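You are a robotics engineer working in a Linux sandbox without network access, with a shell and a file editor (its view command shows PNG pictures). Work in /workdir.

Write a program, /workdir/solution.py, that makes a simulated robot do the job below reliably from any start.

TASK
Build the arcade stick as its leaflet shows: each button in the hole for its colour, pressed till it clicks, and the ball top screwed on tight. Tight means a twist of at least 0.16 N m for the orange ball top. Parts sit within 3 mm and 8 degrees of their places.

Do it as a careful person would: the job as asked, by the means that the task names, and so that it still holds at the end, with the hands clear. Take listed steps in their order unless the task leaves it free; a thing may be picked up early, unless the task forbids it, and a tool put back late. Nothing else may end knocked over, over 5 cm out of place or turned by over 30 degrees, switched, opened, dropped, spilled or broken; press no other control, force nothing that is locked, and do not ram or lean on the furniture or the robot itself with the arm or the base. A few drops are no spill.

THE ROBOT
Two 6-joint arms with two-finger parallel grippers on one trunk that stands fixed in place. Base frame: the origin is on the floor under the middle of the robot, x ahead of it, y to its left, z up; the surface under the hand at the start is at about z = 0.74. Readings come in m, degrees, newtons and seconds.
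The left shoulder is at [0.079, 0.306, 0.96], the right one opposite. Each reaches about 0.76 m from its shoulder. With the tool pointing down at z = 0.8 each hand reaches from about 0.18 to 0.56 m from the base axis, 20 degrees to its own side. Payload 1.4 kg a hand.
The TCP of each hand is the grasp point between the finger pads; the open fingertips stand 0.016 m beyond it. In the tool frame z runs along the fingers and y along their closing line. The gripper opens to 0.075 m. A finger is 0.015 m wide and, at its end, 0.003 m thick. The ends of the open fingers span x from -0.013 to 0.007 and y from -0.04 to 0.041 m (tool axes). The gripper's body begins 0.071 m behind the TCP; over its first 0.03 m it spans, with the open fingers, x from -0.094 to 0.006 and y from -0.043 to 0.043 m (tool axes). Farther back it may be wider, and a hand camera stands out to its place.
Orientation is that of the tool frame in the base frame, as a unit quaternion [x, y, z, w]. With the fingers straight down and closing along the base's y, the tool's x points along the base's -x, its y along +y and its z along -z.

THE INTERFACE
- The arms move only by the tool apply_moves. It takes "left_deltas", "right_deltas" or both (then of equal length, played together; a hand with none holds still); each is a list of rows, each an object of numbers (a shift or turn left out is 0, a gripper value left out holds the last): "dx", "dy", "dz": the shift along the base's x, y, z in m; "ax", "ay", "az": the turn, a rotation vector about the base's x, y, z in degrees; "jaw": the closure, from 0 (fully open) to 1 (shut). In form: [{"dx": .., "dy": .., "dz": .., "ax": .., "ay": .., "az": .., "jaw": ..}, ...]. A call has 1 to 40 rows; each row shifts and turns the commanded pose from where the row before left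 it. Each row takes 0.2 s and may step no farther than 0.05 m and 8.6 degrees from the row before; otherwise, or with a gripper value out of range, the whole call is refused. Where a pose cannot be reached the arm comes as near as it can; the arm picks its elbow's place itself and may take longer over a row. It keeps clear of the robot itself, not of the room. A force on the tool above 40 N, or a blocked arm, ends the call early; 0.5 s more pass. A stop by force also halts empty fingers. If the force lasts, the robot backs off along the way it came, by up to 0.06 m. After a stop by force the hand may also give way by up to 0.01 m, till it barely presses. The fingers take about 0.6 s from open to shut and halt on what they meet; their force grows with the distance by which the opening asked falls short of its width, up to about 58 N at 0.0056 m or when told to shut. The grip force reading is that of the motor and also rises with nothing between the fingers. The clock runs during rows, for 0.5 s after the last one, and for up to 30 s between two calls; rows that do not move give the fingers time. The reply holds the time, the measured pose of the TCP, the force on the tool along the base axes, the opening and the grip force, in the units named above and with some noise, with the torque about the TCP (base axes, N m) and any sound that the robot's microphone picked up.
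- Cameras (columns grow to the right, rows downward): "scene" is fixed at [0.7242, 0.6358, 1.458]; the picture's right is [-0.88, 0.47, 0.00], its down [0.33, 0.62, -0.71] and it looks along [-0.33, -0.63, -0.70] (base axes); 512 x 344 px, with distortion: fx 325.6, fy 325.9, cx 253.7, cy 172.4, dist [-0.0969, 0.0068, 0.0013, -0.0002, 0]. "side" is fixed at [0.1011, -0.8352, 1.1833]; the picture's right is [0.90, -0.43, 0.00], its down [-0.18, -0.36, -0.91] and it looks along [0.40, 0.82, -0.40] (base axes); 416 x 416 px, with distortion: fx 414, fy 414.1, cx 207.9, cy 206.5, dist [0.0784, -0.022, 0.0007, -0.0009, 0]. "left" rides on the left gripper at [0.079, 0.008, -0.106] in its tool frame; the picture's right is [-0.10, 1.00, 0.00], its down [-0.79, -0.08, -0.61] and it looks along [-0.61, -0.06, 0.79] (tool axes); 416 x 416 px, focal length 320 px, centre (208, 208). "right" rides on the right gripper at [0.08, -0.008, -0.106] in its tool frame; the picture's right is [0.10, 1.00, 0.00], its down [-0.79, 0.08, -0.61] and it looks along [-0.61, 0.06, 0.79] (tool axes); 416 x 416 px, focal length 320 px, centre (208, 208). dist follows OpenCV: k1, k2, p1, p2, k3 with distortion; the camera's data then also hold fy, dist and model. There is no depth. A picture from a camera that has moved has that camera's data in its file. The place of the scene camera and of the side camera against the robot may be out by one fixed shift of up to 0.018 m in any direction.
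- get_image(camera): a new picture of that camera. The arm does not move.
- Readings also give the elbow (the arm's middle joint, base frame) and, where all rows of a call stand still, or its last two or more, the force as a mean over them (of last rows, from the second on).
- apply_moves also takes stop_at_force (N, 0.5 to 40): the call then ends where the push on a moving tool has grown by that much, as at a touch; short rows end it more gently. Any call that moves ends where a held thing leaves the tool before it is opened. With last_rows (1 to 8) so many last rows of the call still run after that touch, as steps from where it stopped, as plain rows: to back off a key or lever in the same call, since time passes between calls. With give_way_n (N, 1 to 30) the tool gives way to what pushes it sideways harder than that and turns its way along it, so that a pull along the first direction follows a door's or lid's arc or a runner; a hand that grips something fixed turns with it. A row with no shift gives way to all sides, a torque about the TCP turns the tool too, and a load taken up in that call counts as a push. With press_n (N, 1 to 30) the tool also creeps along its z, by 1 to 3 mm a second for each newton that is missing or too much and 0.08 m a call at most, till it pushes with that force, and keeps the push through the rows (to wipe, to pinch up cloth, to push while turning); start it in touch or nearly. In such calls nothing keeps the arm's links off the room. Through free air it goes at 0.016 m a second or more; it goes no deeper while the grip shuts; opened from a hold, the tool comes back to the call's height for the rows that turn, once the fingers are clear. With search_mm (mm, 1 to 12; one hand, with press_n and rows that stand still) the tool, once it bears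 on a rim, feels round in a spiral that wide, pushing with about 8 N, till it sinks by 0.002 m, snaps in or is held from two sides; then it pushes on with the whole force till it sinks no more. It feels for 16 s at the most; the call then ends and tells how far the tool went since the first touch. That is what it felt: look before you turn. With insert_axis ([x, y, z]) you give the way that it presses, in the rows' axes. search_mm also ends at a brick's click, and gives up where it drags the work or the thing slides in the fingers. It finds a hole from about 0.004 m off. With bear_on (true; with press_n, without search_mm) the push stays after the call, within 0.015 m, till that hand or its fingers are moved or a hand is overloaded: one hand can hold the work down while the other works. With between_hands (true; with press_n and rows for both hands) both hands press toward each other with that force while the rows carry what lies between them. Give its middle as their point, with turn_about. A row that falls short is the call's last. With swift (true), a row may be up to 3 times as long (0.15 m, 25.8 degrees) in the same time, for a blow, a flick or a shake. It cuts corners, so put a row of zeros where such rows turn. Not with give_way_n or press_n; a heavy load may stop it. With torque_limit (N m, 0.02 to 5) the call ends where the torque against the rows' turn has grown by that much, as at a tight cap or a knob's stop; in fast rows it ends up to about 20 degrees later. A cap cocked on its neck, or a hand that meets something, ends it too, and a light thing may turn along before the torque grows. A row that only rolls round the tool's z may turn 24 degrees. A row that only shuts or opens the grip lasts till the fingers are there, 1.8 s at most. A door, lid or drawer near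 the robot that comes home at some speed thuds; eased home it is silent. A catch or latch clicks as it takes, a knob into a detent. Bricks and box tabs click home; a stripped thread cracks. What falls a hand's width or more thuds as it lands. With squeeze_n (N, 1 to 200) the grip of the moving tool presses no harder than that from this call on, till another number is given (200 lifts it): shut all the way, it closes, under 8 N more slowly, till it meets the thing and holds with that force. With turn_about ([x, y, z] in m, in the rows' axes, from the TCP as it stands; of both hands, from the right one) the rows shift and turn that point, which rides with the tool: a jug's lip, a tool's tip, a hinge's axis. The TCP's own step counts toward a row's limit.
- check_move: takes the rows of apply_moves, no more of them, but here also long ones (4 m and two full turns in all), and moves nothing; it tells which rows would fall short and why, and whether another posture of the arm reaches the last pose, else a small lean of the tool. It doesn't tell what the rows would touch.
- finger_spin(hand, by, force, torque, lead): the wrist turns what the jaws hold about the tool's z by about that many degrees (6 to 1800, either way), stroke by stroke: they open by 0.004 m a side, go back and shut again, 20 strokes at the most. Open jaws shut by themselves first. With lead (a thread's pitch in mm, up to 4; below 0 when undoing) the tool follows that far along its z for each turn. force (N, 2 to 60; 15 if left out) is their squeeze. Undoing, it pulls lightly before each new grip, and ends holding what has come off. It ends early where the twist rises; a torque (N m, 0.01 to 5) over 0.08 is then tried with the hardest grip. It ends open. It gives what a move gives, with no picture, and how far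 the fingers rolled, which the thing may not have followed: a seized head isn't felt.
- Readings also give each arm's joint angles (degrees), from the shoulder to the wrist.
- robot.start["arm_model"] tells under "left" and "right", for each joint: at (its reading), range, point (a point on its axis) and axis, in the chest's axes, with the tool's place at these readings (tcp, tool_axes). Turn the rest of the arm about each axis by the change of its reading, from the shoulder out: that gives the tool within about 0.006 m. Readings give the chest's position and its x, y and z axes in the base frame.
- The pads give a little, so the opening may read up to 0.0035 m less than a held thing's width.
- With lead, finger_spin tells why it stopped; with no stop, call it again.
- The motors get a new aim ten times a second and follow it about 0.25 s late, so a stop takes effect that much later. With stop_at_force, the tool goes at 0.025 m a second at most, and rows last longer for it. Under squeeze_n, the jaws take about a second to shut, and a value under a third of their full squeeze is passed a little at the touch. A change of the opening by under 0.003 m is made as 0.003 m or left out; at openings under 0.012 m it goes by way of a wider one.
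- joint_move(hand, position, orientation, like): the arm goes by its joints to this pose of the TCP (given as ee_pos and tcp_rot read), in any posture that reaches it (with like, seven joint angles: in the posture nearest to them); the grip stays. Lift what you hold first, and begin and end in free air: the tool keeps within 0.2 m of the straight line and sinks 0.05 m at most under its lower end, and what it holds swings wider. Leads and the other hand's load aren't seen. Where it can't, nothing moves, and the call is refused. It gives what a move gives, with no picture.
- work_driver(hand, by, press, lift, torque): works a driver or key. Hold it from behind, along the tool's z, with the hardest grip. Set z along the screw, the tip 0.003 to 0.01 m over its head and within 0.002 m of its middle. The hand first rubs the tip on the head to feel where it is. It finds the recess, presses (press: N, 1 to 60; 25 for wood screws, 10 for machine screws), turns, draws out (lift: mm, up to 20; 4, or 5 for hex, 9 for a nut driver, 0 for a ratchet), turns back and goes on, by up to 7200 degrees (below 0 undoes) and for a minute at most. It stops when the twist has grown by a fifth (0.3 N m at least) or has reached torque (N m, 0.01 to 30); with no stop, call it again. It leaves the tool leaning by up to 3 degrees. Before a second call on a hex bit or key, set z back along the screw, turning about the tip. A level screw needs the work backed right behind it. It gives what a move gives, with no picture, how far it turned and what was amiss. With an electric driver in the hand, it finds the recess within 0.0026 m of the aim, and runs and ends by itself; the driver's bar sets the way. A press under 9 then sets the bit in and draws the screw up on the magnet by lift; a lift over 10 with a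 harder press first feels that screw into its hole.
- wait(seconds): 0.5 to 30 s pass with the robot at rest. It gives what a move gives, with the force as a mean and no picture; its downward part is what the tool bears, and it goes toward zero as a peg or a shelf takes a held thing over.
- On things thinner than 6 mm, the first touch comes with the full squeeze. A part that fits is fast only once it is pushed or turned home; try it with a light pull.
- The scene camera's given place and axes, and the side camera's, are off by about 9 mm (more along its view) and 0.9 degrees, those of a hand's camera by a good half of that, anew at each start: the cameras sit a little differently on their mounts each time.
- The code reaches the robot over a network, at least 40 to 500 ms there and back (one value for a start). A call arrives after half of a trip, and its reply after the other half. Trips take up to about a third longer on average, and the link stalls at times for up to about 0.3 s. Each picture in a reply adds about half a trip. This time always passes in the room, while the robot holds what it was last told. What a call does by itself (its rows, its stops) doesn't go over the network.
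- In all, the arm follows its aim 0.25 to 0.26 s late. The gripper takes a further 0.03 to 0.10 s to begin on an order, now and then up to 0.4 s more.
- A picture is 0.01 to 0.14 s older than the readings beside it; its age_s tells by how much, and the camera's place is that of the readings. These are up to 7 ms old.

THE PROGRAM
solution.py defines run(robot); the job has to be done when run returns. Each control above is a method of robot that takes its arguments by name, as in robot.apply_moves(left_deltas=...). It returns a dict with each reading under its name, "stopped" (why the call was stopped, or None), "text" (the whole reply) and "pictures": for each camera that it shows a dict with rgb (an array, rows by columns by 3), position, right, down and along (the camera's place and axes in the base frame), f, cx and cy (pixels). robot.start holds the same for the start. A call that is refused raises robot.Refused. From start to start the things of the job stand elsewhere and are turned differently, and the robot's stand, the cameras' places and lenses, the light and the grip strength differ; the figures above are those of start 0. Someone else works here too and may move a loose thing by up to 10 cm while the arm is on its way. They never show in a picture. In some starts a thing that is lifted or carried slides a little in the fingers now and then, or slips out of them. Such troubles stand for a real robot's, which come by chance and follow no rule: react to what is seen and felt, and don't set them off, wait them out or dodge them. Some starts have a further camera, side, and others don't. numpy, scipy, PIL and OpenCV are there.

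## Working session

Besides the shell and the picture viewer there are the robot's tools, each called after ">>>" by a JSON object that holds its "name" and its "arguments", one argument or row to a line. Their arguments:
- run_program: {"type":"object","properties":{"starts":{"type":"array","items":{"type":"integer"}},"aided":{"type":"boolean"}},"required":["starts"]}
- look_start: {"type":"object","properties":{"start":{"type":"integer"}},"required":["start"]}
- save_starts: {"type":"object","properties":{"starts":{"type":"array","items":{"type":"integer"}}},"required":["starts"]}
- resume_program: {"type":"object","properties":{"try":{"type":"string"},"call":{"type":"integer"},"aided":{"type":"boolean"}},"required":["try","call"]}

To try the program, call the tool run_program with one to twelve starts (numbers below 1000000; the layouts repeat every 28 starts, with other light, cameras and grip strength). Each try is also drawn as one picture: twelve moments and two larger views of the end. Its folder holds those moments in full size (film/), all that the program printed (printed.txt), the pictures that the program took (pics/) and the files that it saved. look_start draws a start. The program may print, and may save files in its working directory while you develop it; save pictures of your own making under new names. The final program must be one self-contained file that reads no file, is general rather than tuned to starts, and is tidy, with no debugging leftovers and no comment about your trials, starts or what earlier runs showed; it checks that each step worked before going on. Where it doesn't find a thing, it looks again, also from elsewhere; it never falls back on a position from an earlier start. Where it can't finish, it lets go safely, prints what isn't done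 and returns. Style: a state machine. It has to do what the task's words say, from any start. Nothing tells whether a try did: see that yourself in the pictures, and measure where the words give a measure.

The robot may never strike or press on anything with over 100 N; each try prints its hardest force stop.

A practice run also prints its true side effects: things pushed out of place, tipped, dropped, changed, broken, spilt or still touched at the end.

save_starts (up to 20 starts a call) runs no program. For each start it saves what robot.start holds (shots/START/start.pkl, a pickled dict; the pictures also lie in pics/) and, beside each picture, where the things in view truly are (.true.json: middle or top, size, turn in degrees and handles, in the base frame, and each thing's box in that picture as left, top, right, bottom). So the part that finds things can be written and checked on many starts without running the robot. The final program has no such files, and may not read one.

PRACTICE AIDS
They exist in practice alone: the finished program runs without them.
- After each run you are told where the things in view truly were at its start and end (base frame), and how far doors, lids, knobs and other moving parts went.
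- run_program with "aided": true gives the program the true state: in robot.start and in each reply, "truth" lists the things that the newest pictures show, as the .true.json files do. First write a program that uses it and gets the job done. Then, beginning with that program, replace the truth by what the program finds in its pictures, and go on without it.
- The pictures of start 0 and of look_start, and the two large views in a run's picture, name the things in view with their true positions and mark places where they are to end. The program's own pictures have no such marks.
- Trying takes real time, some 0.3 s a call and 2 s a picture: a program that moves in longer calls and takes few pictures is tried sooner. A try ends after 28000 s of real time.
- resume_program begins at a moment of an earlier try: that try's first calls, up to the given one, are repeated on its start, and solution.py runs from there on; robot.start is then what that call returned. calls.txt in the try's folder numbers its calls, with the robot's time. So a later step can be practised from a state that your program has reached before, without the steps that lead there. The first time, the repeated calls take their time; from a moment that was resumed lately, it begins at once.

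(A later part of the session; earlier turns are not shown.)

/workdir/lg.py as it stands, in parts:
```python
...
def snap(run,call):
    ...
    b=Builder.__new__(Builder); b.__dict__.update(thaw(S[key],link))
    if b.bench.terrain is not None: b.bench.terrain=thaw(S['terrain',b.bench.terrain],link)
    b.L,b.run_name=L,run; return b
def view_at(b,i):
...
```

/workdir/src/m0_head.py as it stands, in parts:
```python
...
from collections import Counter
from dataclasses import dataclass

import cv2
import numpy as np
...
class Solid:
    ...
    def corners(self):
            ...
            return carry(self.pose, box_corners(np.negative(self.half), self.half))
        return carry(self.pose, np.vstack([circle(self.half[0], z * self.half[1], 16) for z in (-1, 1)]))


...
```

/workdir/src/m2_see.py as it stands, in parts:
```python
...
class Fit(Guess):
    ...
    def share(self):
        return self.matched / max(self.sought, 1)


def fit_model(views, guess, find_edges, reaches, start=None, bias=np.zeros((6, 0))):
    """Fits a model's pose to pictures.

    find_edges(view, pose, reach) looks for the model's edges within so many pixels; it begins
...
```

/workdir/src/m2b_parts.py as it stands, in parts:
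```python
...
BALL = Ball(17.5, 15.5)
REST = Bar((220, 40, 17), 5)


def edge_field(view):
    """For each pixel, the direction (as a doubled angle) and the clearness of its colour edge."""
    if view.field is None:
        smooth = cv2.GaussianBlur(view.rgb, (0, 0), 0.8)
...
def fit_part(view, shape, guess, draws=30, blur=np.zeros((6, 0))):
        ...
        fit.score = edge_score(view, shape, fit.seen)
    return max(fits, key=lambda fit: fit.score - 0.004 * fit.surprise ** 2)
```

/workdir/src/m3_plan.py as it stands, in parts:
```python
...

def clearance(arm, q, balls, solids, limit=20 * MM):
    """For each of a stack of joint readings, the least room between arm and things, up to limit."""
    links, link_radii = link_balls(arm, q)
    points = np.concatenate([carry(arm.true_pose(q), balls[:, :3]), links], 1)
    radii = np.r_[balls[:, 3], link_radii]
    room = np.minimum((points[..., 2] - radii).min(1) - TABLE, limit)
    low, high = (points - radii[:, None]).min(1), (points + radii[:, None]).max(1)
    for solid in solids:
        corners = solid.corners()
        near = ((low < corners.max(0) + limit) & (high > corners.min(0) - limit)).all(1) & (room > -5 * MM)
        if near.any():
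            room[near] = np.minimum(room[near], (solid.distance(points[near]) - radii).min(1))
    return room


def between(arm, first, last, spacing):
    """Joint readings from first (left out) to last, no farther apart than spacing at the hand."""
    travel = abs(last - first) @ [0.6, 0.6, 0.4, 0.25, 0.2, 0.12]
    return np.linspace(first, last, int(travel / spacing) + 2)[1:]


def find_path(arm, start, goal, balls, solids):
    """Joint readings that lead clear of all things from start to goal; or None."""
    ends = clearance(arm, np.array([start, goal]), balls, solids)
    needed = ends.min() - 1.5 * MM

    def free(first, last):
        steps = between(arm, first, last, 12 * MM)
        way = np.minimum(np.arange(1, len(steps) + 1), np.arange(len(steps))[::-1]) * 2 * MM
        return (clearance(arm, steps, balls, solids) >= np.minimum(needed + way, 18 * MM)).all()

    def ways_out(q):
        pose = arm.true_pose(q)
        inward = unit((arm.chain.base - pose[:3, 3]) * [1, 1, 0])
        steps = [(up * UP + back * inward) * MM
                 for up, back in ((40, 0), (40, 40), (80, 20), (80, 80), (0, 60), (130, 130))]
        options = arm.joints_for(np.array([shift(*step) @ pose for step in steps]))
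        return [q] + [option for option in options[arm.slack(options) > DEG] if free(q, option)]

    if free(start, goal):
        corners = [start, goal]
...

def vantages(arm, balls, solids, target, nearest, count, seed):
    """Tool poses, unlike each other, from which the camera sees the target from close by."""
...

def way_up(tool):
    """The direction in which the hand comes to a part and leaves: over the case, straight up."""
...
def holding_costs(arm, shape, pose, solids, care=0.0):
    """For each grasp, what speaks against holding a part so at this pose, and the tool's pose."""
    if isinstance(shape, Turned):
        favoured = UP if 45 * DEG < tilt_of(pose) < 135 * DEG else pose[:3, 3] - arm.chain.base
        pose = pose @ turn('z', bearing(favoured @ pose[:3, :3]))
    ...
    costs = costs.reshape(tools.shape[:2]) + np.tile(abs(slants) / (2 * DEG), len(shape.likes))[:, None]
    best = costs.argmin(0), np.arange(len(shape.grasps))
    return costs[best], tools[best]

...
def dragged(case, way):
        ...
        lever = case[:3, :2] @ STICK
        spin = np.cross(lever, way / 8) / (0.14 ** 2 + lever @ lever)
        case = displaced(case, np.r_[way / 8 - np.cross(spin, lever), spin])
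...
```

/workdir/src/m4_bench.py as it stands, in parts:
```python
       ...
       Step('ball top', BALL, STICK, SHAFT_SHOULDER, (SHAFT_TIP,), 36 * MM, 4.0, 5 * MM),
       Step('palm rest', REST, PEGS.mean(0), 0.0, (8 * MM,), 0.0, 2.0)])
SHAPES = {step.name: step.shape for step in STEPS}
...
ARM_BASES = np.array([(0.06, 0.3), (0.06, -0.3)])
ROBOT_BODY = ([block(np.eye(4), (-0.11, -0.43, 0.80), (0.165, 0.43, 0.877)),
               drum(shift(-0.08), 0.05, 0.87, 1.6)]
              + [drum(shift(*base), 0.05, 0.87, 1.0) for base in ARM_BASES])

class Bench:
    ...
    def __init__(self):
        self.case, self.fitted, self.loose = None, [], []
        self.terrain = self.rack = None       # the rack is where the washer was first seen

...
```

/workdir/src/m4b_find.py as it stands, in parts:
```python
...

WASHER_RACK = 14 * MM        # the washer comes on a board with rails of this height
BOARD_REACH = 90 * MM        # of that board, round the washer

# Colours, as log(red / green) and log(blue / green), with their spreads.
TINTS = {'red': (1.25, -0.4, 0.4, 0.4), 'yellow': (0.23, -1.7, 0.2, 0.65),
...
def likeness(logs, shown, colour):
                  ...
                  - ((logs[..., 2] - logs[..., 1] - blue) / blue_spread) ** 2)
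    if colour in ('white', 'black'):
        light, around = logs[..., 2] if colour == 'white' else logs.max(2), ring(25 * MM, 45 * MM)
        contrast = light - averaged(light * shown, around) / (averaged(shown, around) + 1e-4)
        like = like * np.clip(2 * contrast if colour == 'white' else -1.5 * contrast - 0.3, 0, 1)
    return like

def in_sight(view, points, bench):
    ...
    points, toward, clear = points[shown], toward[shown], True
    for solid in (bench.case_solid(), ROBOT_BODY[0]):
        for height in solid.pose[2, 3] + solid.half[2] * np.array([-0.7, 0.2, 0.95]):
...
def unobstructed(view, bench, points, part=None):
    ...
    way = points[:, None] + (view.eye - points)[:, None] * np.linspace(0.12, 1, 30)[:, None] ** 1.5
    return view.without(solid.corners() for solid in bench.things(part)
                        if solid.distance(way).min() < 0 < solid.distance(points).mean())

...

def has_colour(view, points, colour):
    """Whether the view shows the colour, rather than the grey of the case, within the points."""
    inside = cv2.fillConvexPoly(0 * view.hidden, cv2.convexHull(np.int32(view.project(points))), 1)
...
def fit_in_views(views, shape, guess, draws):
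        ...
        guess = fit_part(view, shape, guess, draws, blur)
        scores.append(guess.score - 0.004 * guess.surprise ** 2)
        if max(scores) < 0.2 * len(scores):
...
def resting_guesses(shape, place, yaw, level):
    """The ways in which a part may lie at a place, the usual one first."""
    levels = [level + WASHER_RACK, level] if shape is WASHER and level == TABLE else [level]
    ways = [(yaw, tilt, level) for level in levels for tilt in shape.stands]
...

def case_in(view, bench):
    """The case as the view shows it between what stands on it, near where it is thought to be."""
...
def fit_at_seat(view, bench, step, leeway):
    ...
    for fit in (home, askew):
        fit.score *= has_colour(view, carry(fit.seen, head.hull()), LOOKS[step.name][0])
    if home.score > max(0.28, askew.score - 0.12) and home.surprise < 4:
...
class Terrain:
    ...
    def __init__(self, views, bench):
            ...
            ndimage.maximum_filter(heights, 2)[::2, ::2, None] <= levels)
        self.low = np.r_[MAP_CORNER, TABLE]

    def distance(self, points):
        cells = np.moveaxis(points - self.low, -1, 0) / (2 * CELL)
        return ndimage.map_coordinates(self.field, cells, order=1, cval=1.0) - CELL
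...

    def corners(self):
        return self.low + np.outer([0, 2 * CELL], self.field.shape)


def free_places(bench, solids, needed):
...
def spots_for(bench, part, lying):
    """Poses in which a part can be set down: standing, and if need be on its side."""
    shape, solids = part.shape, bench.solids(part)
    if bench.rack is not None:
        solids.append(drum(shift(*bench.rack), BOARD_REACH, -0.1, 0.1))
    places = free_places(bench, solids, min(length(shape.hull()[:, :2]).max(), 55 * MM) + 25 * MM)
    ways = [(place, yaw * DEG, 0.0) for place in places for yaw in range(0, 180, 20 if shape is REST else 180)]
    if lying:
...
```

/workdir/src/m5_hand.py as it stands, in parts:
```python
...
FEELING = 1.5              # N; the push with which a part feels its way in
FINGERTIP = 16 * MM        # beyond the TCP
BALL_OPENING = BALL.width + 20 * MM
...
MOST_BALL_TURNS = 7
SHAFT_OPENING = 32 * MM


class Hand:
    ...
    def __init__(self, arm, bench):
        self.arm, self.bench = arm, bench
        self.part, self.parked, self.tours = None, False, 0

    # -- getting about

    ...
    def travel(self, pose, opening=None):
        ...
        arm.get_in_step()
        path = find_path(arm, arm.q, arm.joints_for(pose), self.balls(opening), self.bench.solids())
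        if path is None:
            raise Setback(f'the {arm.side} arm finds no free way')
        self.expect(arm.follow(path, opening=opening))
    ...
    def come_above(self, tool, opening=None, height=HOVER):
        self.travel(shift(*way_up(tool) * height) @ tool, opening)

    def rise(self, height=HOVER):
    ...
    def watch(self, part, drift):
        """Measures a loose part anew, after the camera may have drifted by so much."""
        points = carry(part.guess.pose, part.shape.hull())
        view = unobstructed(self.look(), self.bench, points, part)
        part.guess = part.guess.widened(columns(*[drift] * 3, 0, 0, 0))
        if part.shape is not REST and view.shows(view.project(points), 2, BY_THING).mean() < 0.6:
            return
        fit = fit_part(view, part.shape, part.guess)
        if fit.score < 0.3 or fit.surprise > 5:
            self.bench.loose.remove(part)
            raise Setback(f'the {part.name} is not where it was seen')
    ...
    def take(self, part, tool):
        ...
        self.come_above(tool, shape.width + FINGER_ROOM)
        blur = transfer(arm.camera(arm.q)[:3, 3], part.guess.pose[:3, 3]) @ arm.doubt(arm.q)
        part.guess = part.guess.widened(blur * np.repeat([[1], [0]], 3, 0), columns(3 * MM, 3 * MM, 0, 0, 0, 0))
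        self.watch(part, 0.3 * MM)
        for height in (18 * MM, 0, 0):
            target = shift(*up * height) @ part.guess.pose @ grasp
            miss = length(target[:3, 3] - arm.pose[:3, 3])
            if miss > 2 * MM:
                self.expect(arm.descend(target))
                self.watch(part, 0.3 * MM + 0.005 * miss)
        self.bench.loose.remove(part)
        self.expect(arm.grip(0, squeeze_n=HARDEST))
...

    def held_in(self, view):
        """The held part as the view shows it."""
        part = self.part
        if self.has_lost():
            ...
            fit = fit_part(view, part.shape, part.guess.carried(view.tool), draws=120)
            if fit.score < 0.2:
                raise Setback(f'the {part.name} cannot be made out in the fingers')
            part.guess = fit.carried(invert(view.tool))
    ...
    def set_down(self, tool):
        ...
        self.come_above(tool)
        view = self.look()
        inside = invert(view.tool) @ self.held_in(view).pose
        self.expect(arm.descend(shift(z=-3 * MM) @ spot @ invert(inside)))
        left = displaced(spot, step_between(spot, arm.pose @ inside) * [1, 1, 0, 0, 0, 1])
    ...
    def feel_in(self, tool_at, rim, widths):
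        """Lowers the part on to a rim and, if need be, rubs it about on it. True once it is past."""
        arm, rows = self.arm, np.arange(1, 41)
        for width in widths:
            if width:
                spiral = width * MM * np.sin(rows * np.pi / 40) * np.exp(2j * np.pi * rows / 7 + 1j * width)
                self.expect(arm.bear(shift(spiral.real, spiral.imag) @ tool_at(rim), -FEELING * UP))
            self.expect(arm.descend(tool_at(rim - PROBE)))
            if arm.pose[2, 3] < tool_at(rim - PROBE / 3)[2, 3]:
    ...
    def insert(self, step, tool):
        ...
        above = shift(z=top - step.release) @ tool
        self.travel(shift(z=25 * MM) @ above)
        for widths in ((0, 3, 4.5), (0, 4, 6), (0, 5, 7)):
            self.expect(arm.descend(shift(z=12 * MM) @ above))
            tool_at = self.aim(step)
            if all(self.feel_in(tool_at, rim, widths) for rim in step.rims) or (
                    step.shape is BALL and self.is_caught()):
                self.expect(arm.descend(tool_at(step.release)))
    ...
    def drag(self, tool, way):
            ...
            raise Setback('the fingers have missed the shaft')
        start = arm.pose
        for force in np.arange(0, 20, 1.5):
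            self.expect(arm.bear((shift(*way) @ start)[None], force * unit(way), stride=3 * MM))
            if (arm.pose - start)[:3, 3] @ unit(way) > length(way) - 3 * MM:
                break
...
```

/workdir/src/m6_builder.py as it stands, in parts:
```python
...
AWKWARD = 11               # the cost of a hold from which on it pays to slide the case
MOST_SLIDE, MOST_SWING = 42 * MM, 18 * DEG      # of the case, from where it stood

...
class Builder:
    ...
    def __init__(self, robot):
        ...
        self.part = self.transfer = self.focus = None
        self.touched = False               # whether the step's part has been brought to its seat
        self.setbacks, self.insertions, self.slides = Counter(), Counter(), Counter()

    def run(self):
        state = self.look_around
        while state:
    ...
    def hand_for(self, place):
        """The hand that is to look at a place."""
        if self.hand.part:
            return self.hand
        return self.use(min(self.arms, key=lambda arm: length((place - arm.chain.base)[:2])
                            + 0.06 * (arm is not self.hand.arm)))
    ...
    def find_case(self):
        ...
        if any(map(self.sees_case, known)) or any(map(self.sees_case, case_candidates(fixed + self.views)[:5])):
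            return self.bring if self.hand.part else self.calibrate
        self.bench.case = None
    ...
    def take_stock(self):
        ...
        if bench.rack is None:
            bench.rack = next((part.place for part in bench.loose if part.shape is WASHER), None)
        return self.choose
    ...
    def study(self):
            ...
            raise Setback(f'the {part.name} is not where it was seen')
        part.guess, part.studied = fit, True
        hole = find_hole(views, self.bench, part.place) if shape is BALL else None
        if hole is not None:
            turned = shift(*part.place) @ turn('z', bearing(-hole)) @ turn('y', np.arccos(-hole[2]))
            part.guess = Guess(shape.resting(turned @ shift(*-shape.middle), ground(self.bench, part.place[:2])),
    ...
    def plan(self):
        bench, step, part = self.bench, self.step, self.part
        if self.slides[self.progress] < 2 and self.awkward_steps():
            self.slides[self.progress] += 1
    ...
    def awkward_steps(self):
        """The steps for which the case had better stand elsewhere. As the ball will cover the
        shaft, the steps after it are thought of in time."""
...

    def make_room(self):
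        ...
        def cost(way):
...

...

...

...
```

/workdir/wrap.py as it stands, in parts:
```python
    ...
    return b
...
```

```bash
cd /workdir && grep -n "palm rest" -A8 runs/031_start16/trace.txt | tail -14 | cut -c1-150; python3 tt.py 031_start16 rest 500 700 | tail -8; n=$(tail -1 runs/031_start16/calls.txt | cut -d' ' -f1); python3 lg.py calls 031_start16 $((n-18)) $((n-4)) | cut -c1-150; cat > t35.py <<'E'
from lg import *
ims=[]
for d in sorted(glob.glob('runs/03[01]_start*')):
    run=d.split('/')[-1]
    F=[f for f in pickle.load(open(d+'/fits.pkl','rb')) if f['state']=='inspect' and f['shape']==19]
    if not F: continue
    T=[t for x in log(run)[-4:] for t in x[2].get('truth',[]) if 'rest' in t['name']][-1]
    ends=np.array([[-0.11,0,0.017],[0.11,0,0.017]])
    print(run,T['centre'][2],T['tilt'],' | '.join('%d %.2f/%.1f %s'%(f['i'],f['score'],f['surprise'],((carry(invert(F[0]['guess'][0])@f['seen'],ends)-ends)*1e3).round(1).ravel()) for f in F))
E
python3 t35.py
```

```text
129-541-549 search 8s 0.89/1.1 0.74/1.6 0.84/0.8 
130:549-549 choose 0s  === palm rest 
131-549-553 study 3s 0.72/0.4 0.82/1.6 
132-553-553 plan 46s  left cost 28.9 lean 35 spot
133-553-562 pick 8s 0.70/1.2 0.69/1.5 0.67/1.2 
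134-562-569 hand_over 9s 0.60/0.8 
135:569-569 choose 0s  === palm rest 
136-569-569 plan 1s  right cost 11.1 lean 15 direct
137-569-580 pick 8s 0.90/0.5 0.83/2.5 0.80/1.0 
138-580-589 bring 8s 0.71/2.5 
139-590    colour brown True [ 0.18 -0.12] 0.17
140-590    colour brown True [ 0.21 -0.12] 0.15
141-589-590 inspect 1s 0.56/2.4 0.64/0.9 
142-590-595 finish 3s  
505 ([0.669, 0.504, 0.748], -170.0, 0)
565 ([0.346, -0.212, 0.792], 140.0, 1)
573 ([0.362, -0.229, 0.748], 140.0, 0)
584 ([0.548, -0.038, 0.824], -143.0, 0)
590 ([0.547, -0.039, 0.809], -143.0, 2)
579 r 1 d [0. 0. 0.] jaw 1.00 p [ 334.2 -206.5  761.4] F [-0.1, 0.8, 0.5] Tz 0.0 w 39.5
580 r 6 d [-5.1  4.4 49.8]  p [ 325.6 -203.7  808.8] F [0.2, 0.4, -1.2] Tz 0.0 w 39.5
581 r 40 d [193.1 146.5  51.6]  p [519.3 -58.3 856.3] F [1.1, 0.4, -0.6] Tz 0.03 w 39.5
582 r 1 d [ -0.8  -0.3 -10. ]  p [519.5 -59.8 845.9] F [3.6, 2.4, -1.3] Tz -0.01 w 39.5
583 r 3 d [ 2.3  3.8 -6.1]  p [521.3 -55.1 840.3] F [1.6, 1.2, 0.1] Tz 0.0 w 39.5
584 get_image
585 r 8 d [ -0.1  -0.4 -19. ]  p [521.4 -54.3 826.6] F [0.5, -1.1, 1.1] Tz 0.04 w 39.5
586 r 2 d [-0.2 -1.2 -3.3]  p [522.1 -55.  826.8] F [-1.2, -1.1, -0.7] Tz 0.02 w 39.5
587 r 1 d [-1.7 -1.1  2.4]  p [521.8 -55.  827.3] F [-0.3, 0.3, 0.1] Tz -0.01 w 39.5
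588 r 1 d [0. 0. 0.] jaw 0.31 p [521.8 -54.9 827.2] F [0.1, 0.8, 0.2] Tz -0.02 w 52.5
589 r 6 d [-0.3 -0.4 50.4]  p [520.6 -56.2 876.3] F [-3.3, -1.3, -0.6] Tz -0.02 w 52.5
590 get_image
591 r 1 d [-1.2 -0.8 -0.9]  p [520.  -57.9 874.8] F [-4.2, -1.5, -0.4] Tz 0.02 w 52.5
592 r 1 d [0. 0. 0.] jaw 0.14 p [520.7 -56.3 878.4] F [4.1, 2.1, 0.5] Tz -0.03 w 64.4
593 r 5 d [ 0.  -0.3 22. ]  p [520.8 -56.2 900.6] F [0.0, -0.5, -0.1] Tz -0.01 w 64.4
030_start1 0.804 0 540 0.71/2.9 [ 1.5  1.2  2.6  1.5 -1.8  2.6] | 540 0.80/1.0 [ 0.2  0.2  8.7  0.1 -0.9  3.3] | 546 0.23/0.9 [ -2.5 -17.3  -0.1  -3.6   0.6  13.2] | 546 0.53/3.1 [ -1.7 -12.6  18.6  -2.8  -0.8  -0.5]
030_start2 0.804 0 533 0.80/1.2 [-1.5  0.1  0.6 -1.5  0.1  0.6] | 533 0.79/1.6 [-0.8  0.1  1.1 -0.8  0.1  0.1]
030_start3 0.804 0 557 0.84/2.1 [-2.6 -0.6  1.6 -2.6 -1.   1.6] | 557 0.89/2.8 [-0.4 -1.3 11.4 -0.5 -1.8  7.3]
030_start4 0.804 0 595 0.64/1.1 [-0.3 -0.5 -0.2 -0.3 -1.6 -0.3] | 595 0.63/2.0 [ 0.3 -0.4  0.7  0.3 -1.3 -0.8] | 597 0.71/0.6 [-1.9 -0.5 -2.  -1.9 -3.2  1.5] | 597 0.73/1.3 [-1.5 -0.9 -0.6 -1.5 -3.1  1.2] | 599 0.80/1.2 [ 0.  -0.2 -4.7 -0.  -3.  -0.6] | 599 0.81/1.6 [-0.7 -1.4 -3.2 -0.8 -4.   0.3] | 601 0.52/4.2 [-3.1  4.7 -6.8 -3.4 -2.6  1. ] | 601 0.56/4.3 [-2.   6.4 -3.1 -2.1  0.9  3.1] | 644 0.68/0.9 [ 0.1  0.   0.1  0.1 -0.9  0.2] | 644 0.68/1.9 [ 0.6 -0.1  0.9  0.6 -0.9 -0.3]
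030_start5 0.804 0 665 0.64/1.8 [-2.5 -0.1  1.3 -2.5  0.2  1.3] | 665 0.77/2.4 [-0.8 -0.6 15.2 -1.3 -1.6  0.5] | 671 0.82/1.7 [-0.2  1.4 -1.  -0.2  0.9 -0.4] | 671 0.82/2.2 [-0.4  1.3 -1.2 -0.4  0.8  0.1]
030_start6 0.804 0 550 0.80/1.7 [-2.2 -0.4  1.3 -2.2 -0.2  1.3] | 550 0.81/1.0 [-0.4  0.3 -3.4 -0.8 -1.  11. ]
031_start13 0.804 0 589 0.66/2.4 [-0.9  0.4  0.3 -0.9 -3.4  0.2] | 589 0.69/3.5 [ 0.   1.8 -8.1 -1.4 -5.9 15.9]
031_start15 0.804 0 495 0.76/2.0 [-0.5 -2.8  0.8 -0.5 -1.6  0.8] | 495 0.76/3.2 [-0.9 -3.   0.2 -0.9 -1.7  1.2]
031_start16 0.809 2 590 0.56/2.4 [ 0.9 -1.5 -3.2  0.9  0.1 -3.2] | 590 0.64/0.9 [-0.1 -1.2 -0.5 -0.3  1.3  7.6]
031_start17 0.804 0 559 0.76/1.5 [-1.6 -0.3  1.6 -1.6 -0.5  1.6] | 559 0.76/1.9 [-1.3 -0.3  1.3 -1.3 -0.5  1.4]
031_start25 0.804 0 688 0.83/1.2 [-1.2  0.3  0.9 -1.2 -0.8  0.9] | 688 0.83/1.4 [ 0.2  0.5 -3.6 -0.5 -1.4 14. ]
031_start27 0.804 0 1463 0.71/0.9 [ 0.8  0.8 -0.1  0.8  0.6 -0.1] | 1463 0.74/2.0 [ 1.4  0.6  3.7  1.3  0.6 -0.9]
031_start7 0.804 0 593 0.69/1.0 [-1.1 -0.1  0.8 -1.1  0.1  0.8] | 593 0.69/1.4 [ 0.4  0.6 -8.  -0.7 -0.8 13.5]
```

```bash
cd /workdir && cat > t36.py <<'E'
from lg import *
for d in sorted(glob.glob('runs/031_start*')):
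    run=d.split('/')[-1]
    for l in open(d+'/trace.txt'):
        if 'make_room' in l:
            a,b_=map(int,l.split()[0].split('-'))
            if a==b_: continue
            B0,B1=snap(run,a),snap(run,b_); L=B0.L
            g=[i for i in range(a,b_) if L[i][0]=='apply_moves' and L[i][1].get('squeeze_n')]
            if not g: continue
            g=g[0]; h='left' if 'left_deltas' in L[g][1] else 'right'
            e=next(i for i in range(g+1,b_+1) if L[i][0]!='apply_moves' or 'jaw' in L[i][1][h+'_deltas'][0] or i==b_)
            P=lambda i: np.array(L[i][2][h+'_ee_pos'])
            st=np.r_[STICK,0][None]; moved=(carry(B1.bench.case,st)-carry(B0.bench.case,st))[0]
            lean=180-tilt_of(rigid(Rotation.from_quat(L[g][2][h+'_tcp_rot']).as_matrix(),np.zeros(3)))/DEG
            print(run,a,B0.step.name,h,'lean %.0f'%lean,'at',P(g).round(3),'pulls',e-g-2,'hand went',((P(e-2)-P(g))*1e3).round(),'F',L[e-2][2][h+'_wrist_force'],'shaft went',(moved*1e3).round(),'case',(step_between(B0.bench.case,B1.bench.case)/[MM,MM,MM,DEG,DEG,DEG])[[0,1,5]].round(1),'model',(step_between(B0.bench.case,dragged(B0.bench.case,moved))/[MM,MM,MM,DEG,DEG,DEG])[[0,1,5]].round(1))
E
python3 t36.py; python3 - <<'E'
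from dev import *
for s in (0,9,21): print([(t['name'],t['centre'],t['yaw'],t.get('size')) for t in truth(s) if not any(k in t['name'] for k in ('button','ball'))])
E
```

```text
031_start24 122 purple button right lean 24 at [ 0.531 -0.028  0.832] pulls 12 hand went [ -8. -40.  -3.] F [2.0, 15.4, -0.9] shaft went [ -7. -31.   0.] case [ -6.5 -30.7   0.4] model [ -6.8 -30.6   0.2]
031_start25 337 shaft cover left lean 14 at [0.516 0.074 0.827] pulls 9 hand went [-26.   9.  -1.] F [10.8, -3.5, -0.8] shaft went [-20.   8.   0.] case [-12.2   7.1   4.8] model [-13.4   7.2   4. ]
031_start25 496 ball top left lean 9 at [0.499 0.081 0.83 ] pulls 8 hand went [-8.  2.  1.] F [9.4, -4.1, 0.7] shaft went [0. 0. 0.] case [0. 0. 0.] model [0. 0. 0.]
031_start25 527 ball top left lean 9 at [0.489 0.085 0.832] pulls 11 hand went [-5. 12.  2.] F [8.5, -13.4, 0.8] shaft went [0. 0. 0.] case [0. 0. 0.] model [0. 0. 0.]
031_start7 356 shaft cover left lean 7 at [0.48  0.06  0.833] pulls 11 hand went [-42. -10.   0.] F [11.5, 4.5, -2.9] shaft went [-36.  -5.   0.] case [-23.   -5.8   7.9] model [-24.9  -5.8   6.8]
[('grey arcade stick case', [0.509, -0.104, 0.789], -93.0, [0.3, 0.2, 0.098]), ('black shaft cover', [0.661, 0.073, 0.755], -107.0, [0.014, 0.014, 0.031]), ('white dust washer', [0.583, 0.175, 0.755], -90.0, [0.042, 0.042, 0.002]), ('wooden palm rest', [0.439, 0.281, 0.748], -1.0, [0.22, 0.04, 0.017]), ('black pickup', [0.43, -0.54, 0.757], -90.0, [0.038, 0.07, 0.034])]
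[('grey arcade stick case', [0.515, -0.08, 0.789], -90.0, [0.3, 0.2, 0.098]), ('black shaft cover', [0.493, 0.109, 0.755], 47.0, [0.014, 0.014, 0.031]), ('white dust washer', [0.638, 0.173, 0.755], -104.0, [0.042, 0.042, 0.002]), ('wooden palm rest', [0.57, 0.356, 0.748], 170.0, [0.22, 0.04, 0.017]), ('lever parts board', [0.611, 0.18, 0.747], -104.0, [0.124, 0.112, 0.014])]
[('grey arcade stick case', [0.365, 0.374, 0.789], -41.0, [0.3, 0.2, 0.098]), ('black shaft cover', [0.314, 0.648, 0.755], -115.0, [0.014, 0.014, 0.031]), ('white dust washer', [0.213, 0.618, 0.755], -21.0, [0.042, 0.042, 0.002]), ('wooden palm rest', [0.168, 0.795, 0.748], 38.0, [0.22, 0.04, 0.017]), ('lever parts board', [0.203, 0.592, 0.747], -21.0, [0.124, 0.112, 0.014])]
```

```bash
cd /workdir && cp -r src old/src_ctx6 && cat > p1.py <<'E'
from ed import sub
s=open('src/m3_plan.py').read()
a,b=s.index('def clearance('),s.index('def vantages(')
s=s[:a]+'''def clearance(arm, q, balls, solids, limit=20 * MM):
    """For each of a stack of joint readings, the least room between arm and things, up to limit."""
    links, link_radii = link_balls(arm, q)
    points = np.concatenate([carry(arm.true_pose(q), balls[:, :3]), links], 1).reshape(-1, 3)
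    radii = np.tile(np.r_[balls[:, 3], link_radii], len(q))
    room = np.minimum(points[:, 2] - radii - TABLE, limit)
    low, high = (points.T.copy() + sign * (radii + limit) for sign in (-1, 1))
    for solid in solids:
        first, last = solid.bounds[..., None]
        near = np.flatnonzero(((low < last) & (high > first)).all(0))
        if len(near):
            room[near] = np.minimum(room[near], solid.distance(points[near]) - radii[near])
    return room.reshape(len(q), len(balls) + len(link_radii)).min(1)


def apart(first, last):
    """How far the hand moves, at the most, between joint readings."""
    return abs(last - first) @ [0.6, 0.6, 0.4, 0.25, 0.2, 0.12]


def between(first, last, spacing):
    """Joint readings from first (left out) to last, no farther apart than spacing."""
    return np.linspace(first, last, int(apart(first, last) / spacing) + 2)[1:]


def detours(arm, q):
    """Joint readings by which a path may leave q: lifted, high up, then ever farther at random."""
    pose = arm.true_pose(q)
    outward = unit((pose[:3, 3] - arm.chain.base) * [1, 1, 0])
    lifts = np.array([(40, 0), (40, 40), (80, 20), (80, 80), (0, 60), (130, 130)]) * MM
    high = tool_pose(arm.chain.base + 0.3 * outward + UP, bearing(outward), 10 * DEG)
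    steps = np.random.default_rng(0).normal(np.r_[0.7 * UP, 0, 0, 0], 1, (50, 6))
    steps *= np.repeat([60 * MM, 15 * DEG], 3) * np.linspace(0.3, 1.5, len(steps))[:, None]
    return arm.joints_for(np.array([*rigid(np.eye(3), lifts @ [UP, -outward]) @ pose, high,
                                    *displaced(pose, steps)]))


def find_path(arm, start, goal, balls, solids, margin):
    """Joint readings that lead from start to goal, clear of all things by the margin; or None."""
    ends = np.array([start, goal])
    spare = clearance(arm, ends, balls, solids) - 1.5 * MM

    def free(first, last):
        steps = between(first, last, 12 * MM)
        needed = (spare + apart(steps[:, None], ends) / 8).min(1, initial=margin)
        return (clearance(arm, steps, balls, solids) >= needed).all()

    def route_to(q, routes):
        nearest = sorted(routes, key=lambda route: apart(route[-1], q))[:4]
        return next((route for route in nearest if free(route[-1], q)), None)

    def corners():
        trees = [[start]], [[goal]]
        for pair in zip(detours(arm, start), detours(arm, goal)):
            for k, q in enumerate(pair):
                if arm.slack(q) > DEG and (own := route_to(q, trees[k])):
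                    trees[k].append(own + [q])
                    if other := route_to(q, trees[1 - k]):
                        return (own + [q] + other[::-1])[::1 - 2 * k]
        return None

    route = [start, goal] if free(start, goal) else corners()
    if route is None:
        return None
    path = []
    while len(route) > 1:
        skip = next((k for k in range(len(route) - 1, 1, -1) if free(route[0], route[k])), 1)
        path += list(between(route[0], route[skip], 2.5 * margin))
        route = route[skip:]
    return np.array(path)


'''+s[b:]
open('src/m3_plan.py','w').write(s)
sub('m0_head.py',('from dataclasses import dataclass\n','from dataclasses import dataclass\nfrom functools import cached_property\n'),
('''        return carry(self.pose, np.vstack([circle(self.half[0], z * self.half[1], 16) for z in (-1, 1)]))
''','''        radius, height = self.half
        return carry(self.pose, np.vstack([circle(radius, z, 16) for z in (-height, height)]))

    @cached_property
    def bounds(self):
        return np.array([self.corners().min(0), self.corners().max(0)])
'''))
sub('m4b_find.py',('''        self.low = np.r_[MAP_CORNER, TABLE]

    def distance(self, points):
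        cells = np.moveaxis(points - self.low, -1, 0) / (2 * CELL)''','''        self.bounds = np.r_[MAP_CORNER, TABLE] + np.outer([0, 2 * CELL], self.field.shape)

    def distance(self, points):
        cells = np.moveaxis(points - self.bounds[0], -1, 0) / (2 * CELL)'''),
('''
    def corners(self):
        return self.low + np.outer([0, 2 * CELL], self.field.shape)
''',''),
('''    return view.without(solid.corners() for solid in bench.things(part)
''','''    return view.without(solid.corners() for solid in bench.things(part) + [PLATFORM]
'''),
('for solid in (bench.case_solid(), ROBOT_BODY[0]):','for solid in (bench.case_solid(), PLATFORM):'),
('''def has_colour(view, points, colour):
    """Whether the view shows the colour, rather than the grey of the case, within the points."""''',
'''def has_colour(view, points, colour, background):
    """Whether the view shows the colour within the points, rather than that of the background."""'''),
('''    if colour in ('white', 'black'):
        return contrast > 0 if colour == 'white' else contrast < -0.15
    own, grey = (length(logs[::2] - logs[1] - TINTS[name][:2]) for name in (colour, 'white'))
    return own < 1.4 * grey
''','''    if colour in (background, 'black'):
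        return contrast > 0 if colour == background else contrast < -0.15
    own, other = (length(logs[::2] - logs[1] - TINTS[name][:2]) for name in (colour, background))
    return own < 1.4 * other
'''),
("head.hull()), LOOKS[step.name][0])","head.hull()), LOOKS[step.name][0], 'white')"),
("scores.append(guess.score - 0.004 * guess.surprise ** 2)","scores.append(guess.merit)"),
("WASHER_RACK = 14 * MM        # the washer comes on a board with rails of this height\nBOARD_REACH = 90 * MM        # of that board, round the washer\n\n",""),
("[level + WASHER_RACK, level]","[level + RAILS_HEIGHT, level]"),
('''def case_in(view, bench):''','''def along_rails(views, washer):
    """The washer's pose, turned so that its x runs along the rails on which it lies."""
    foot = shift(*washer[:2, 3], TABLE)

    def merit(yaw):
        board = foot @ turn('z', yaw) @ shift(y=-RAILS_PLACE)
        doubt = transfer(foot[:3, 3], board[:3, 3]) @ columns(MM, MM, 0, 0, 0, 3 * DEG)
        fits = [fit_part(view, BOARD, Guess(board, doubt), draws=3) for view in views]
        return sum(fit.merit for fit in fits), np.mean([
            yaw + step_between(board, fit.pose)[5] for fit in fits])

    _, yaw = max(map(merit, np.arange(0, 360, 8) * DEG))
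    return shift(*washer[:3, 3]) @ turn('z', yaw)


def case_in(view, bench):'''))
sub('m4_bench.py',('''ROBOT_BODY = ([block(np.eye(4), (-0.11, -0.43, 0.80), (0.165, 0.43, 0.877)),
               drum(shift(-0.08), 0.05, 0.87, 1.6)]
''','''PLATFORM = block(np.eye(4), (-0.11, -0.43, 0.80), (0.165, 0.43, 0.877))
ROBOT_BODY = ([PLATFORM, drum(shift(-0.08), 0.05, 0.87, 1.6)]
'''))
sub('m2_see.py',('''        return self.matched / max(self.sought, 1)
''','''        return self.matched / max(self.sought, 1)

    @property
    def merit(self):
        return self.score - 0.004 * self.surprise ** 2
'''))
sub('m2b_parts.py',("key=lambda fit: fit.score - 0.004 * fit.surprise ** 2)","key=lambda fit: fit.merit)"),
('''REST = Bar((220, 40, 17), 5)
''','''REST = Bar((220, 40, 17), 5)

# The washer comes on a board, lying on two rails that run along the board's x.
BOARD = Bar((124, 112, 4), 0.5)
RAILS_HALF, RAILS_HEIGHT, RAILS_PLACE = np.array([16.5, 12]) * MM, 14 * MM, 28 * MM
'''))
sub('m5_hand.py',('''        path = find_path(arm, arm.q, arm.joints_for(pose), self.balls(opening), self.bench.solids())
        if path is None:
''','''        for margin in (18 * MM, 8 * MM):
            path = find_path(arm, arm.q, arm.joints_for(pose), self.balls(opening),
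                             self.bench.solids(), margin)
            if path is not None:
                break
        else:
'''))
E
python3 p1.py && sed -i "s/^    if b.bench.terrain is not None: b.bench.terrain=thaw(S\['terrain',b.bench.terrain\],link)/&; t=b.bench.terrain; t.bounds=np.r_[MAP_CORNER,TABLE]+np.outer([0,2*CELL],t.field.shape)/" lg.py && sed -i "s/find_path(arm,q\[0\],q\[1\],balls,S) is not None)/[(len(p) if p is not None else None,round(time.time()-t,1)) for m in (0.018,0.008) for t in [time.time()] for p in [find_path(arm,q[0],q[1],balls,S,m)]])/" t34.py && sed -i "s/drum(shift(\*bench.rack), BOARD_REACH/drum(shift(*bench.rack), 0.09/" src/m4b_find.py && python3 t34.py 2>&1 | grep -v '^$' | cut -c1-170 | grep -v 'Ordered\|List red\|ncalls'
```

```text
         893417 function calls in 16.662 seconds
        1    0.000    0.000   16.662   16.662 /workdir/src/m6_builder.py:166(plan)
        1    0.001    0.001   16.660   16.660 /workdir/src/m3_plan.py:201(plan_transfer)
       77    0.001    0.000   15.875    0.206 /workdir/src/m3_plan.py:209(options)
      231    0.001    0.000   15.874    0.069 /workdir/src/m3_plan.py:210(<genexpr>)
      154    0.029    0.000   15.873    0.103 /workdir/src/m3_plan.py:178(holding_costs)
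      154    0.117    0.001   15.815    0.103 /workdir/src/m3_plan.py:156(posture_costs)
      131    8.524    0.065   14.630    0.112 /workdir/src/m3_plan.py:39(clearance)
      240    0.970    0.004    3.123    0.013 /workdir/src/m4b_find.py:320(distance)
      315    2.112    0.007    2.112    0.007 {built-in method scipy.ndimage._nd_image.geometric_transform}
    42973    1.047    0.000    1.047    0.000 {method 'reduce' of 'numpy.ufunc' objects}
      393    0.506    0.001    0.870    0.002 /workdir/src/m3_plan.py:45(<genexpr>)
      285    0.045    0.000    0.785    0.003 /workdir/src/m1_arm.py:114(joints_for)
        1    0.000    0.000    0.783    0.783 /workdir/src/m6_builder.py:174(<lambda>)
031_start24 left start [0.301 0.294 0.846] goal [0.285 0.208 0.806] [[-16.168   4.05  135.194  41.04   50.455 -80.849]
 [ 15.432  -6.41  158.99   -4.198  76.782 -16.259]] clear [0.02  0.012] opening 0.0748 slack [37.151 16.01 ]
    77 Solid [0.028 0.    0.839] (np.float64(0.1375), np.float64(0.43), np.float64(0.03849999999999998)) [0.02  0.012]
[(51, 0.1), (52, 0.0)]
031_start7 left start [ 0.269 -0.05   0.817] goal [ 0.286 -0.08   0.822] [[ 60.027  17.502 141.846 -33.274  89.32    1.951]
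 [ 59.855  53.926  60.804  63.35   88.826   1.388]] clear [0.016 0.02 ] opening 0.0261 slack [33.154 16.512]
    77 Solid [0.028 0.    0.839] (np.float64(0.1375), np.float64(0.43), np.float64(0.03849999999999998)) [0.016 0.02 ]
[(35, 0.0), (69, 0.0)]
```

```bash
cd /workdir && cat > t37.py <<'E'
from lg import *
for d in sorted(glob.glob('runs/03[01]_start*')):
    run=d.split('/')[-1]; T=open(d+'/trace.txt').read().split('\n')
    k=next((k for k,l in enumerate(T) if '=== dust washer' in l),None)
    if k is None: continue
    a,e=map(int,T[k+1].split()[0].split('-'))
    b=snap(run,e); views=[view_at(b,i) for i in range(a,e+1) if i in picmap(run)]
    part=next(p for p in b.bench.loose if p.shape is WASHER)
    tr=[t for i in range(a,e+1) for t in b.L[i][2].get('truth',[]) if 'washer' in t['name']][0]
    t0=time.time(); P=along_rails(views,part.guess.pose)
    one=[round(wrap(bearing(along_rails([v],part.guess.pose)[:3,0])-tr['yaw']*DEG)/DEG) for v in views]
    print(run,len(views),'err %.1f'%(wrap(bearing(P[:3,0])-tr['yaw']*DEG)/DEG),one,'%.1fs'%(time.time()-t0),(part.place*1e3-np.array(tr['centre'])*1e3).round(1))
E
python3 t37.py
```

```text
030_start1 3 err 2.1 [77, 0, 1] 2.2s [ 0.6  0.4 -0.3]
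030_start2 3 err -0.1 [0, 0, -1] 2.4s [1.1 0.1 0.3]
030_start3 3 err 0.2 [1, 0, 0] 2.5s [-3.9 -0.9  0.1]
030_start4 3 err 1.1 [82, 0, 1] 2.4s [-5.1  1.2 -0.3]
030_start5 3 err -0.2 [0, 0, 5] 2.6s [-1.2 -0.8  0.3]
030_start6 3 err -0.2 [0, 0, 0] 2.5s [ 0.9 -2.   0.1]
031_start13 3 err -0.1 [0, 0, 0] 2.5s [-0.4  0.3 -0.4]
031_start14 3 err 0.5 [0, 0, 1] 2.6s [-4.2  1.  -0.2]
031_start15 3 err 0.1 [24, 0, 0] 2.3s [-1.9  1.3 -0. ]
031_start16 3 err -1.0 [-3, 0, 0] 2.6s [-0.2  1.1 -0.1]
031_start17 3 err 0.6 [0, 0, 1] 2.6s [-2.8  0.3  0.3]
031_start24 3 err 1.1 [128, 1, 1] 2.3s [-5.2  3.7  0.2]
031_start25 3 err -0.7 [-1, -1, -1] 2.5s [7.4 0.8 0.2]
031_start27 3 err -0.2 [79, 0, 0] 2.4s [ 2.2 -1.4  0.1]
031_start7 3 err -0.1 [73, 0, -1] 2.5s [ 3.  -0.3  0.1]
```

```bash
cd /workdir && cat > p2.py <<'E'
from ed import sub
sub('m3_plan.py',('''    low, high = (points.T.copy() + sign * (radii + limit) for sign in (-1, 1))
    for solid in solids:
        first, last = solid.bounds[..., None]
        near = np.flatnonzero(((low < last) & (high > first)).all(0))
        if len(near):
            room[near] = np.minimum(room[near], solid.distance(points[near]) - radii[near])
''','''    low, high = (points.T.astype(np.float32, 'C') + np.float32(sign * (radii + limit)) for sign in (-1, 1))
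    lowest, highest = low.min(1, initial=np.inf), high.max(1, initial=-np.inf)
    for solid in solids:
        first, last = np.float32(solid.bounds)
        if (lowest < last).all() and (highest > first).all():
            near = np.flatnonzero(((low < last[:, None]) & (high > first[:, None])).all(0))
            room[near] = np.minimum(room[near], solid.distance(points[near]) - radii[near])
'''),
('''    if isinstance(shape, Turned):
        favoured''','''    on_rails = shape is WASHER and abs(pose[2, 3] - TABLE - RAILS_HEIGHT) < 6 * MM
    if isinstance(shape, Turned) and not on_rails:
        favoured'''),
('''    best = costs.argmin(0), np.arange(len(shape.grasps))
''','''    if on_rails:       # the pads must not pinch the rails' corners along with the washer
        costs += np.maximum(abs(tools[..., :2, 1] @ pose[:2, :2]) @ RAILS_HALF - 16 * MM, 0) / (0.2 * MM)
    best = costs.argmin(0), np.arange(len(shape.grasps))
'''),
('(0.14 ** 2 + lever @ lever)','(0.125 ** 2 + lever @ lever)'))
sub('m5_hand.py',('''        """Measures a loose part anew, after the camera may have drifted by so much."""
        points = carry(part.guess.pose, part.shape.hull())
        view = unobstructed(self.look(), self.bench, points, part)
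        part.guess = part.guess.widened(columns(*[drift] * 3, 0, 0, 0))
        if part.shape is not REST and view.shows(view.project(points), 2, BY_THING).mean() < 0.6:
            return
        fit = fit_part(view, part.shape, part.guess)
        if fit.score < 0.3 or fit.surprise > 5:
''','''        """Measures a loose part anew, after the camera may have drifted by these steps (columns)."""
        points = carry(part.guess.pose, part.shape.hull())
        view = unobstructed(self.look(), self.bench, points, part)
        drift = transfer(view.eye, part.guess.pose[:3, 3]) @ drift
        part.guess = part.guess.widened(drift * np.repeat([[1], [0]], 3, 0))
        if part.shape is not REST and view.shows(view.project(points), 2, BY_THING).mean() < 0.6:
            return
        fit = fit_part(view, part.shape, part.guess)
        coloured = has_colour(view, carry(fit.seen, part.shape.hull()), LOOKS[part.name][0], 'wood')
        if fit.merit + fit.score * coloured < 0.3:
'''),
('''        blur = transfer(arm.camera(arm.q)[:3, 3], part.guess.pose[:3, 3]) @ arm.doubt(arm.q)
        part.guess = part.guess.widened(blur * np.repeat([[1], [0]], 3, 0), columns(3 * MM, 3 * MM, 0, 0, 0, 0))
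        self.watch(part, 0.3 * MM)
''','''        self.watch(part, np.c_[arm.doubt(arm.q), columns(3 * MM, 3 * MM, 0, 0, 0, 0)])
'''),
('''            miss = length(target[:3, 3] - arm.pose[:3, 3])
            if miss > 2 * MM:
                self.expect(arm.descend(target))
                self.watch(part, 0.3 * MM + 0.005 * miss)
''','''            if length(target[:3, 3] - arm.pose[:3, 3]) > 2 * MM:
                self.expect(arm.descend(target))
                self.watch(part, arm.play(arm.q))
'''),
('''        self.part, self.parked, self.tours = None, False, 0
''','''        self.part, self.parked, self.tours = None, False, 0
        self.target = None         # the tool's pose at the work that it last set out for
'''),
('''        self.travel(shift(*way_up(tool) * height) @ tool, opening)
''','''        self.target = tool
        self.travel(shift(*way_up(tool) * height) @ tool, opening)
'''),
('''        self.travel(shift(z=25 * MM) @ above)
''','''        self.come_above(tool, height=top - step.release + 25 * MM)
'''),
('''        view = self.look()
        inside = invert(view.tool) @ self.held_in(view).pose
''','''        view = self.look()
        inside = invert(view.tool) @ self.held_in(view, blind=True).pose
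'''),
('''    def held_in(self, view):
        """The held part as the view shows it."""
''','''    def held_in(self, view, blind=False):
        """The held part as the view shows it; failing that and if blind, as it is thought to be."""
'''),
('''            if fit.score < 0.2:
                raise Setback''','''            if fit.score < 0.2 and blind:
                return part.guess.carried(view.tool)
            if fit.score < 0.2:
                raise Setback'''),
('''                spiral = width * MM * np.sin(rows * np.pi / 40) * np.exp(2j * np.pi * rows / 7 + 1j * width)
                self.expect(arm.bear(shift(spiral.real, spiral.imag) @ tool_at(rim), -FEELING * UP))
''','''                swell = width * np.sin(rows * np.pi / 40)
                spiral = swell * MM * np.exp(2j * np.pi * rows / 7 + 1j * width)
                twists = swell * TWIST * (self.part.shape is REST) * np.sin(2 * np.pi * rows / 11)
                poses = tool_at(rim) @ inside @ turn('z', twists) @ invert(inside)
                self.expect(arm.bear(shift(spiral.real, spiral.imag) @ poses, -FEELING * UP))
'''),
("        arm, rows = self.arm, np.arange(1, 41)\n","        arm, rows, inside = self.arm, np.arange(1, 41), self.part.guess.pose\n"),
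("FINGERTIP = 16","TWIST = 0.8 * DEG          # of the palm rest as it feels for its pegs, for each mm of rubbing\nFINGERTIP = 16"),
('''            if all(self.feel_in(tool_at, rim, widths) for rim in step.rims) or (
''','''            if all(self.feel_in(tool_at, rim, widths[step.shape is REST:]) for rim in step.rims) or (
'''),
('''        start = arm.pose
        for force''','''        start, way = arm.pose, way + DRAG_GIVE * unit(way)
        for force'''),
("> length(way) - 3 * MM:","> length(way) - 2 * MM:"),
("SHAFT_OPENING = 32 * MM\n","SHAFT_OPENING = 32 * MM\nDRAG_GIVE = 7 * MM         # by which the hand falls behind its readings as it slides the case\n"))
sub('m4_bench.py',("0.0, (8 * MM,), 0.0, 2.0)","0.0, (6 * MM,), 0.0, 2.0)"),
("# the rack is where the washer was first seen","# the rack is the washer's pose on its rails"))
sub('m4b_find.py',("drum(shift(*bench.rack), 0.09, -0.1, 0.1)","drum(bench.rack, 90 * MM, -0.1, 0.1)"),
('''    shape, solids = part.shape, bench.solids(part)
    if bench.rack is not None:
''','''    shape, solids = part.shape, bench.solids(part)
    if bench.rack is not None:
        if shape is WASHER and not lying:
            return [bench.rack]
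'''))
sub('m6_builder.py',
("            bench.rack = next((part.place for part in bench.loose if part.shape is WASHER), None)","            bench.rack = next((part.guess.pose for part in bench.loose if part.shape is WASHER), None)"),
("            return self.bring if self.hand.part else self.calibrate","            return self.calibrate"),
('''        if self.hand.part:
            return self.hand
        return self.use(min''','''        return self.use(min'''),
('''        part.guess, part.studied = fit, True
''','''        part.guess, part.studied = fit, True
        if shape is WASHER and on_rails(fit.pose):
            self.bench.rack = fit.pose = along_rails(views, fit.pose)
'''),
("if self.slides[self.progress] < 2 and self.awkward_steps():","if self.slides[self.progress] < MOST_SLIDES and self.awkward_steps():"),
("self.slides[self.progress] = 2","self.slides[self.progress] = MOST_SLIDES"),
("MOST_SLIDE, MOST_SWING = 42 * MM, 18 * DEG      # of the case, from where it stood","MOST_SLIDES = 3            # in one step\nMOST_SHIFT, MOST_SWING = 41 * MM, 18 * DEG      # of the case, from where it stood"),
("> MOST_SLIDE or","> MOST_SHIFT or"),
('''As the ball will cover the
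        shaft, the steps after it are thought of in time."""
        steps = {COVER: self.bench.steps, BALL: self.bench.steps, REST: []}.get(self.step.shape, [self.step])
''','''As the case is slid by its
        bare shaft, the steps after the cover are thought of in time."""
        steps = {BIG_BUTTON: [self.step], SMALL_BUTTON: [self.step],
                 COVER: self.bench.steps}.get(self.step.shape, [])
'''),
("for far in (20, 30, 40)","for far in (8, 18, 28, 38)"),
('''                hand.set_down(tool)
                return self.choose
''','''                hand.set_down(tool)
                return self.reassess
'''),
('''        self.touched = False
        return self.choose
''','''        self.touched = False
        for hand in self.hands:
            hand.target, hand.arm.shunned = None, []
        return self.choose
'''),
('''        """Gets the hand clear, and makes sure of the case."""
        hand = self.hand
        if hand.part and hand.has_lost():
            self.focus = hand.arm.pose[:3, 3]
        hand.get_clear()
        if self.bench.terrain is None or self.bench.case is None or not self.sees_case(self.bench.case):
            return self.look_around
        return self.bring if hand.part else self.search
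''','''        """Gets the hand clear, and sees to it that the next try is made in another posture."""
        hand = self.hand
        if hand.part and hand.has_lost():
            self.focus = hand.arm.pose[:3, 3]
        elif hand.target is not None:
            hand.arm.shunned.append(hand.target)
        hand.target = None
        hand.get_clear()
        return self.bring if hand.part else self.reassess

    def reassess(self):
        if self.bench.terrain is None or self.bench.case is None or not self.sees_case(self.bench.case):
            return self.look_around
        return self.search
'''))
sub('m3_plan.py',('''    on_rails = shape is WASHER and abs(pose[2, 3] - TABLE - RAILS_HEIGHT) < 6 * MM
    if isinstance(shape, Turned) and not on_rails:''','''    racked = shape is WASHER and on_rails(pose)
    if isinstance(shape, Turned) and not racked:'''),("    if on_rails:       #","    if racked:         #"),
('''def way_up(tool):''','''def on_rails(washer):
    return abs(washer[2, 3] - TABLE - RAILS_HEIGHT) < 6 * MM


def way_up(tool):'''))
sub('/workdir/wrap.py',("def has_colour(view, points, colour):\n    r = _has(view, points, colour)","def has_colour(view, points, colour, bg):\n    r = _has(view, points, colour, bg)"),("recover search finish","recover reassess search finish"),
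("; del b.bench.terrain.key\n","; del b.bench.terrain.key; t = b.bench.terrain; t.bounds = np.r_[MAP_CORNER, TABLE] + np.outer([0, 2 * CELL], t.field.shape)\n    if b.bench.rack is not None and b.bench.rack.ndim == 1: b.bench.rack = shift(*b.bench.rack)\n    for h in b.hands: h.__dict__.setdefault('target', None)\n"),
("BIG_BUTTON.head, SMALL_BUTTON.head]","BIG_BUTTON.head, SMALL_BUTTON.head, BOARD]"))
sub('/workdir/lg.py',("BIG_BUTTON.head, SMALL_BUTTON.head]","BIG_BUTTON.head, SMALL_BUTTON.head, BOARD]"),("    b.L,b.run_name=L,run","    if b.bench.rack is not None and b.bench.rack.ndim==1: b.bench.rack=shift(*b.bench.rack)\n    b.L,b.run_name=L,run"))
E
python3 p2.py && python3 t34.py 2>&1 | grep 'function calls'
cat > e12.py <<'E'
def main(R):
    b = resumed(R, '031_start9', 97, 'choose'); hand = b.use(b.hands[1].arm); arm = hand.arm
    places = free_places(b.bench, b.bench.solids(), 0.09)
    _print('places', np.array(places), 'mount', mm(arm.mount()[:3, 3]))
    for pitch in (66, 60):
        best = None
        for place in places:
            for out in (0.0, 0.04, 0.08):
                for heading in np.arange(-60, 61, 10) * DEG + bearing(np.r_[place, 0] - arm.chain.base):
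                    T = tool_pose(np.r_[place + out * np.array([np.cos(heading), np.sin(heading)]), 0.80], heading, pitch * DEG); q = arm.joints_for(T)[None]
                    c = clearance(arm, arm.joints_for(shift(z=-0.03) @ T)[None], hand_balls(arm, 0.03) + [0, 0, 0, 0], b.bench.solids(), 0.04)
                    room = min(s.distance(carry(shift(z=-0.03) @ T, hand_balls(arm, 0.03)[:, :3])).min() for s in b.bench.solids())
                    if arm.slack(q)[0] > 6 * DEG and (best is None or room > best[0]): best = room, T
        T = best[1]; hand.travel(shift(z=0.02) @ T, 0.03); arm.descend(T); _print(pitch, 'room', best[0], T[:3, 3])
        for k in range(12):
            arm.rows([[0, 0, -0.002, 0, 0, 0]] * 2); P = arm.pose
            _print('  tcp %.1f cam %.1f tip %.1f lean %.1f lag %.1f' % (1e3 * (P[2, 3] - TABLE), 1e3 * (arm.camera(arm.q)[2, 3] - TABLE), 1e3 * (carry(P, np.array([[0.0065, 0, 0.016]]))[0, 2] - TABLE), 180 - tilt_of(P) / DEG, 1e3 * (arm.reading - arm.command)[2, 3]), arm.read('wrist_force'))
            if (arm.reading - arm.command)[2, 3] > 0.012: break
        hand.look(); R.get_image(camera='scene'); hand.rise()
    return b
E
sh gb.sh e12.py
```

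```text
         886973 function calls in 10.166 seconds
```

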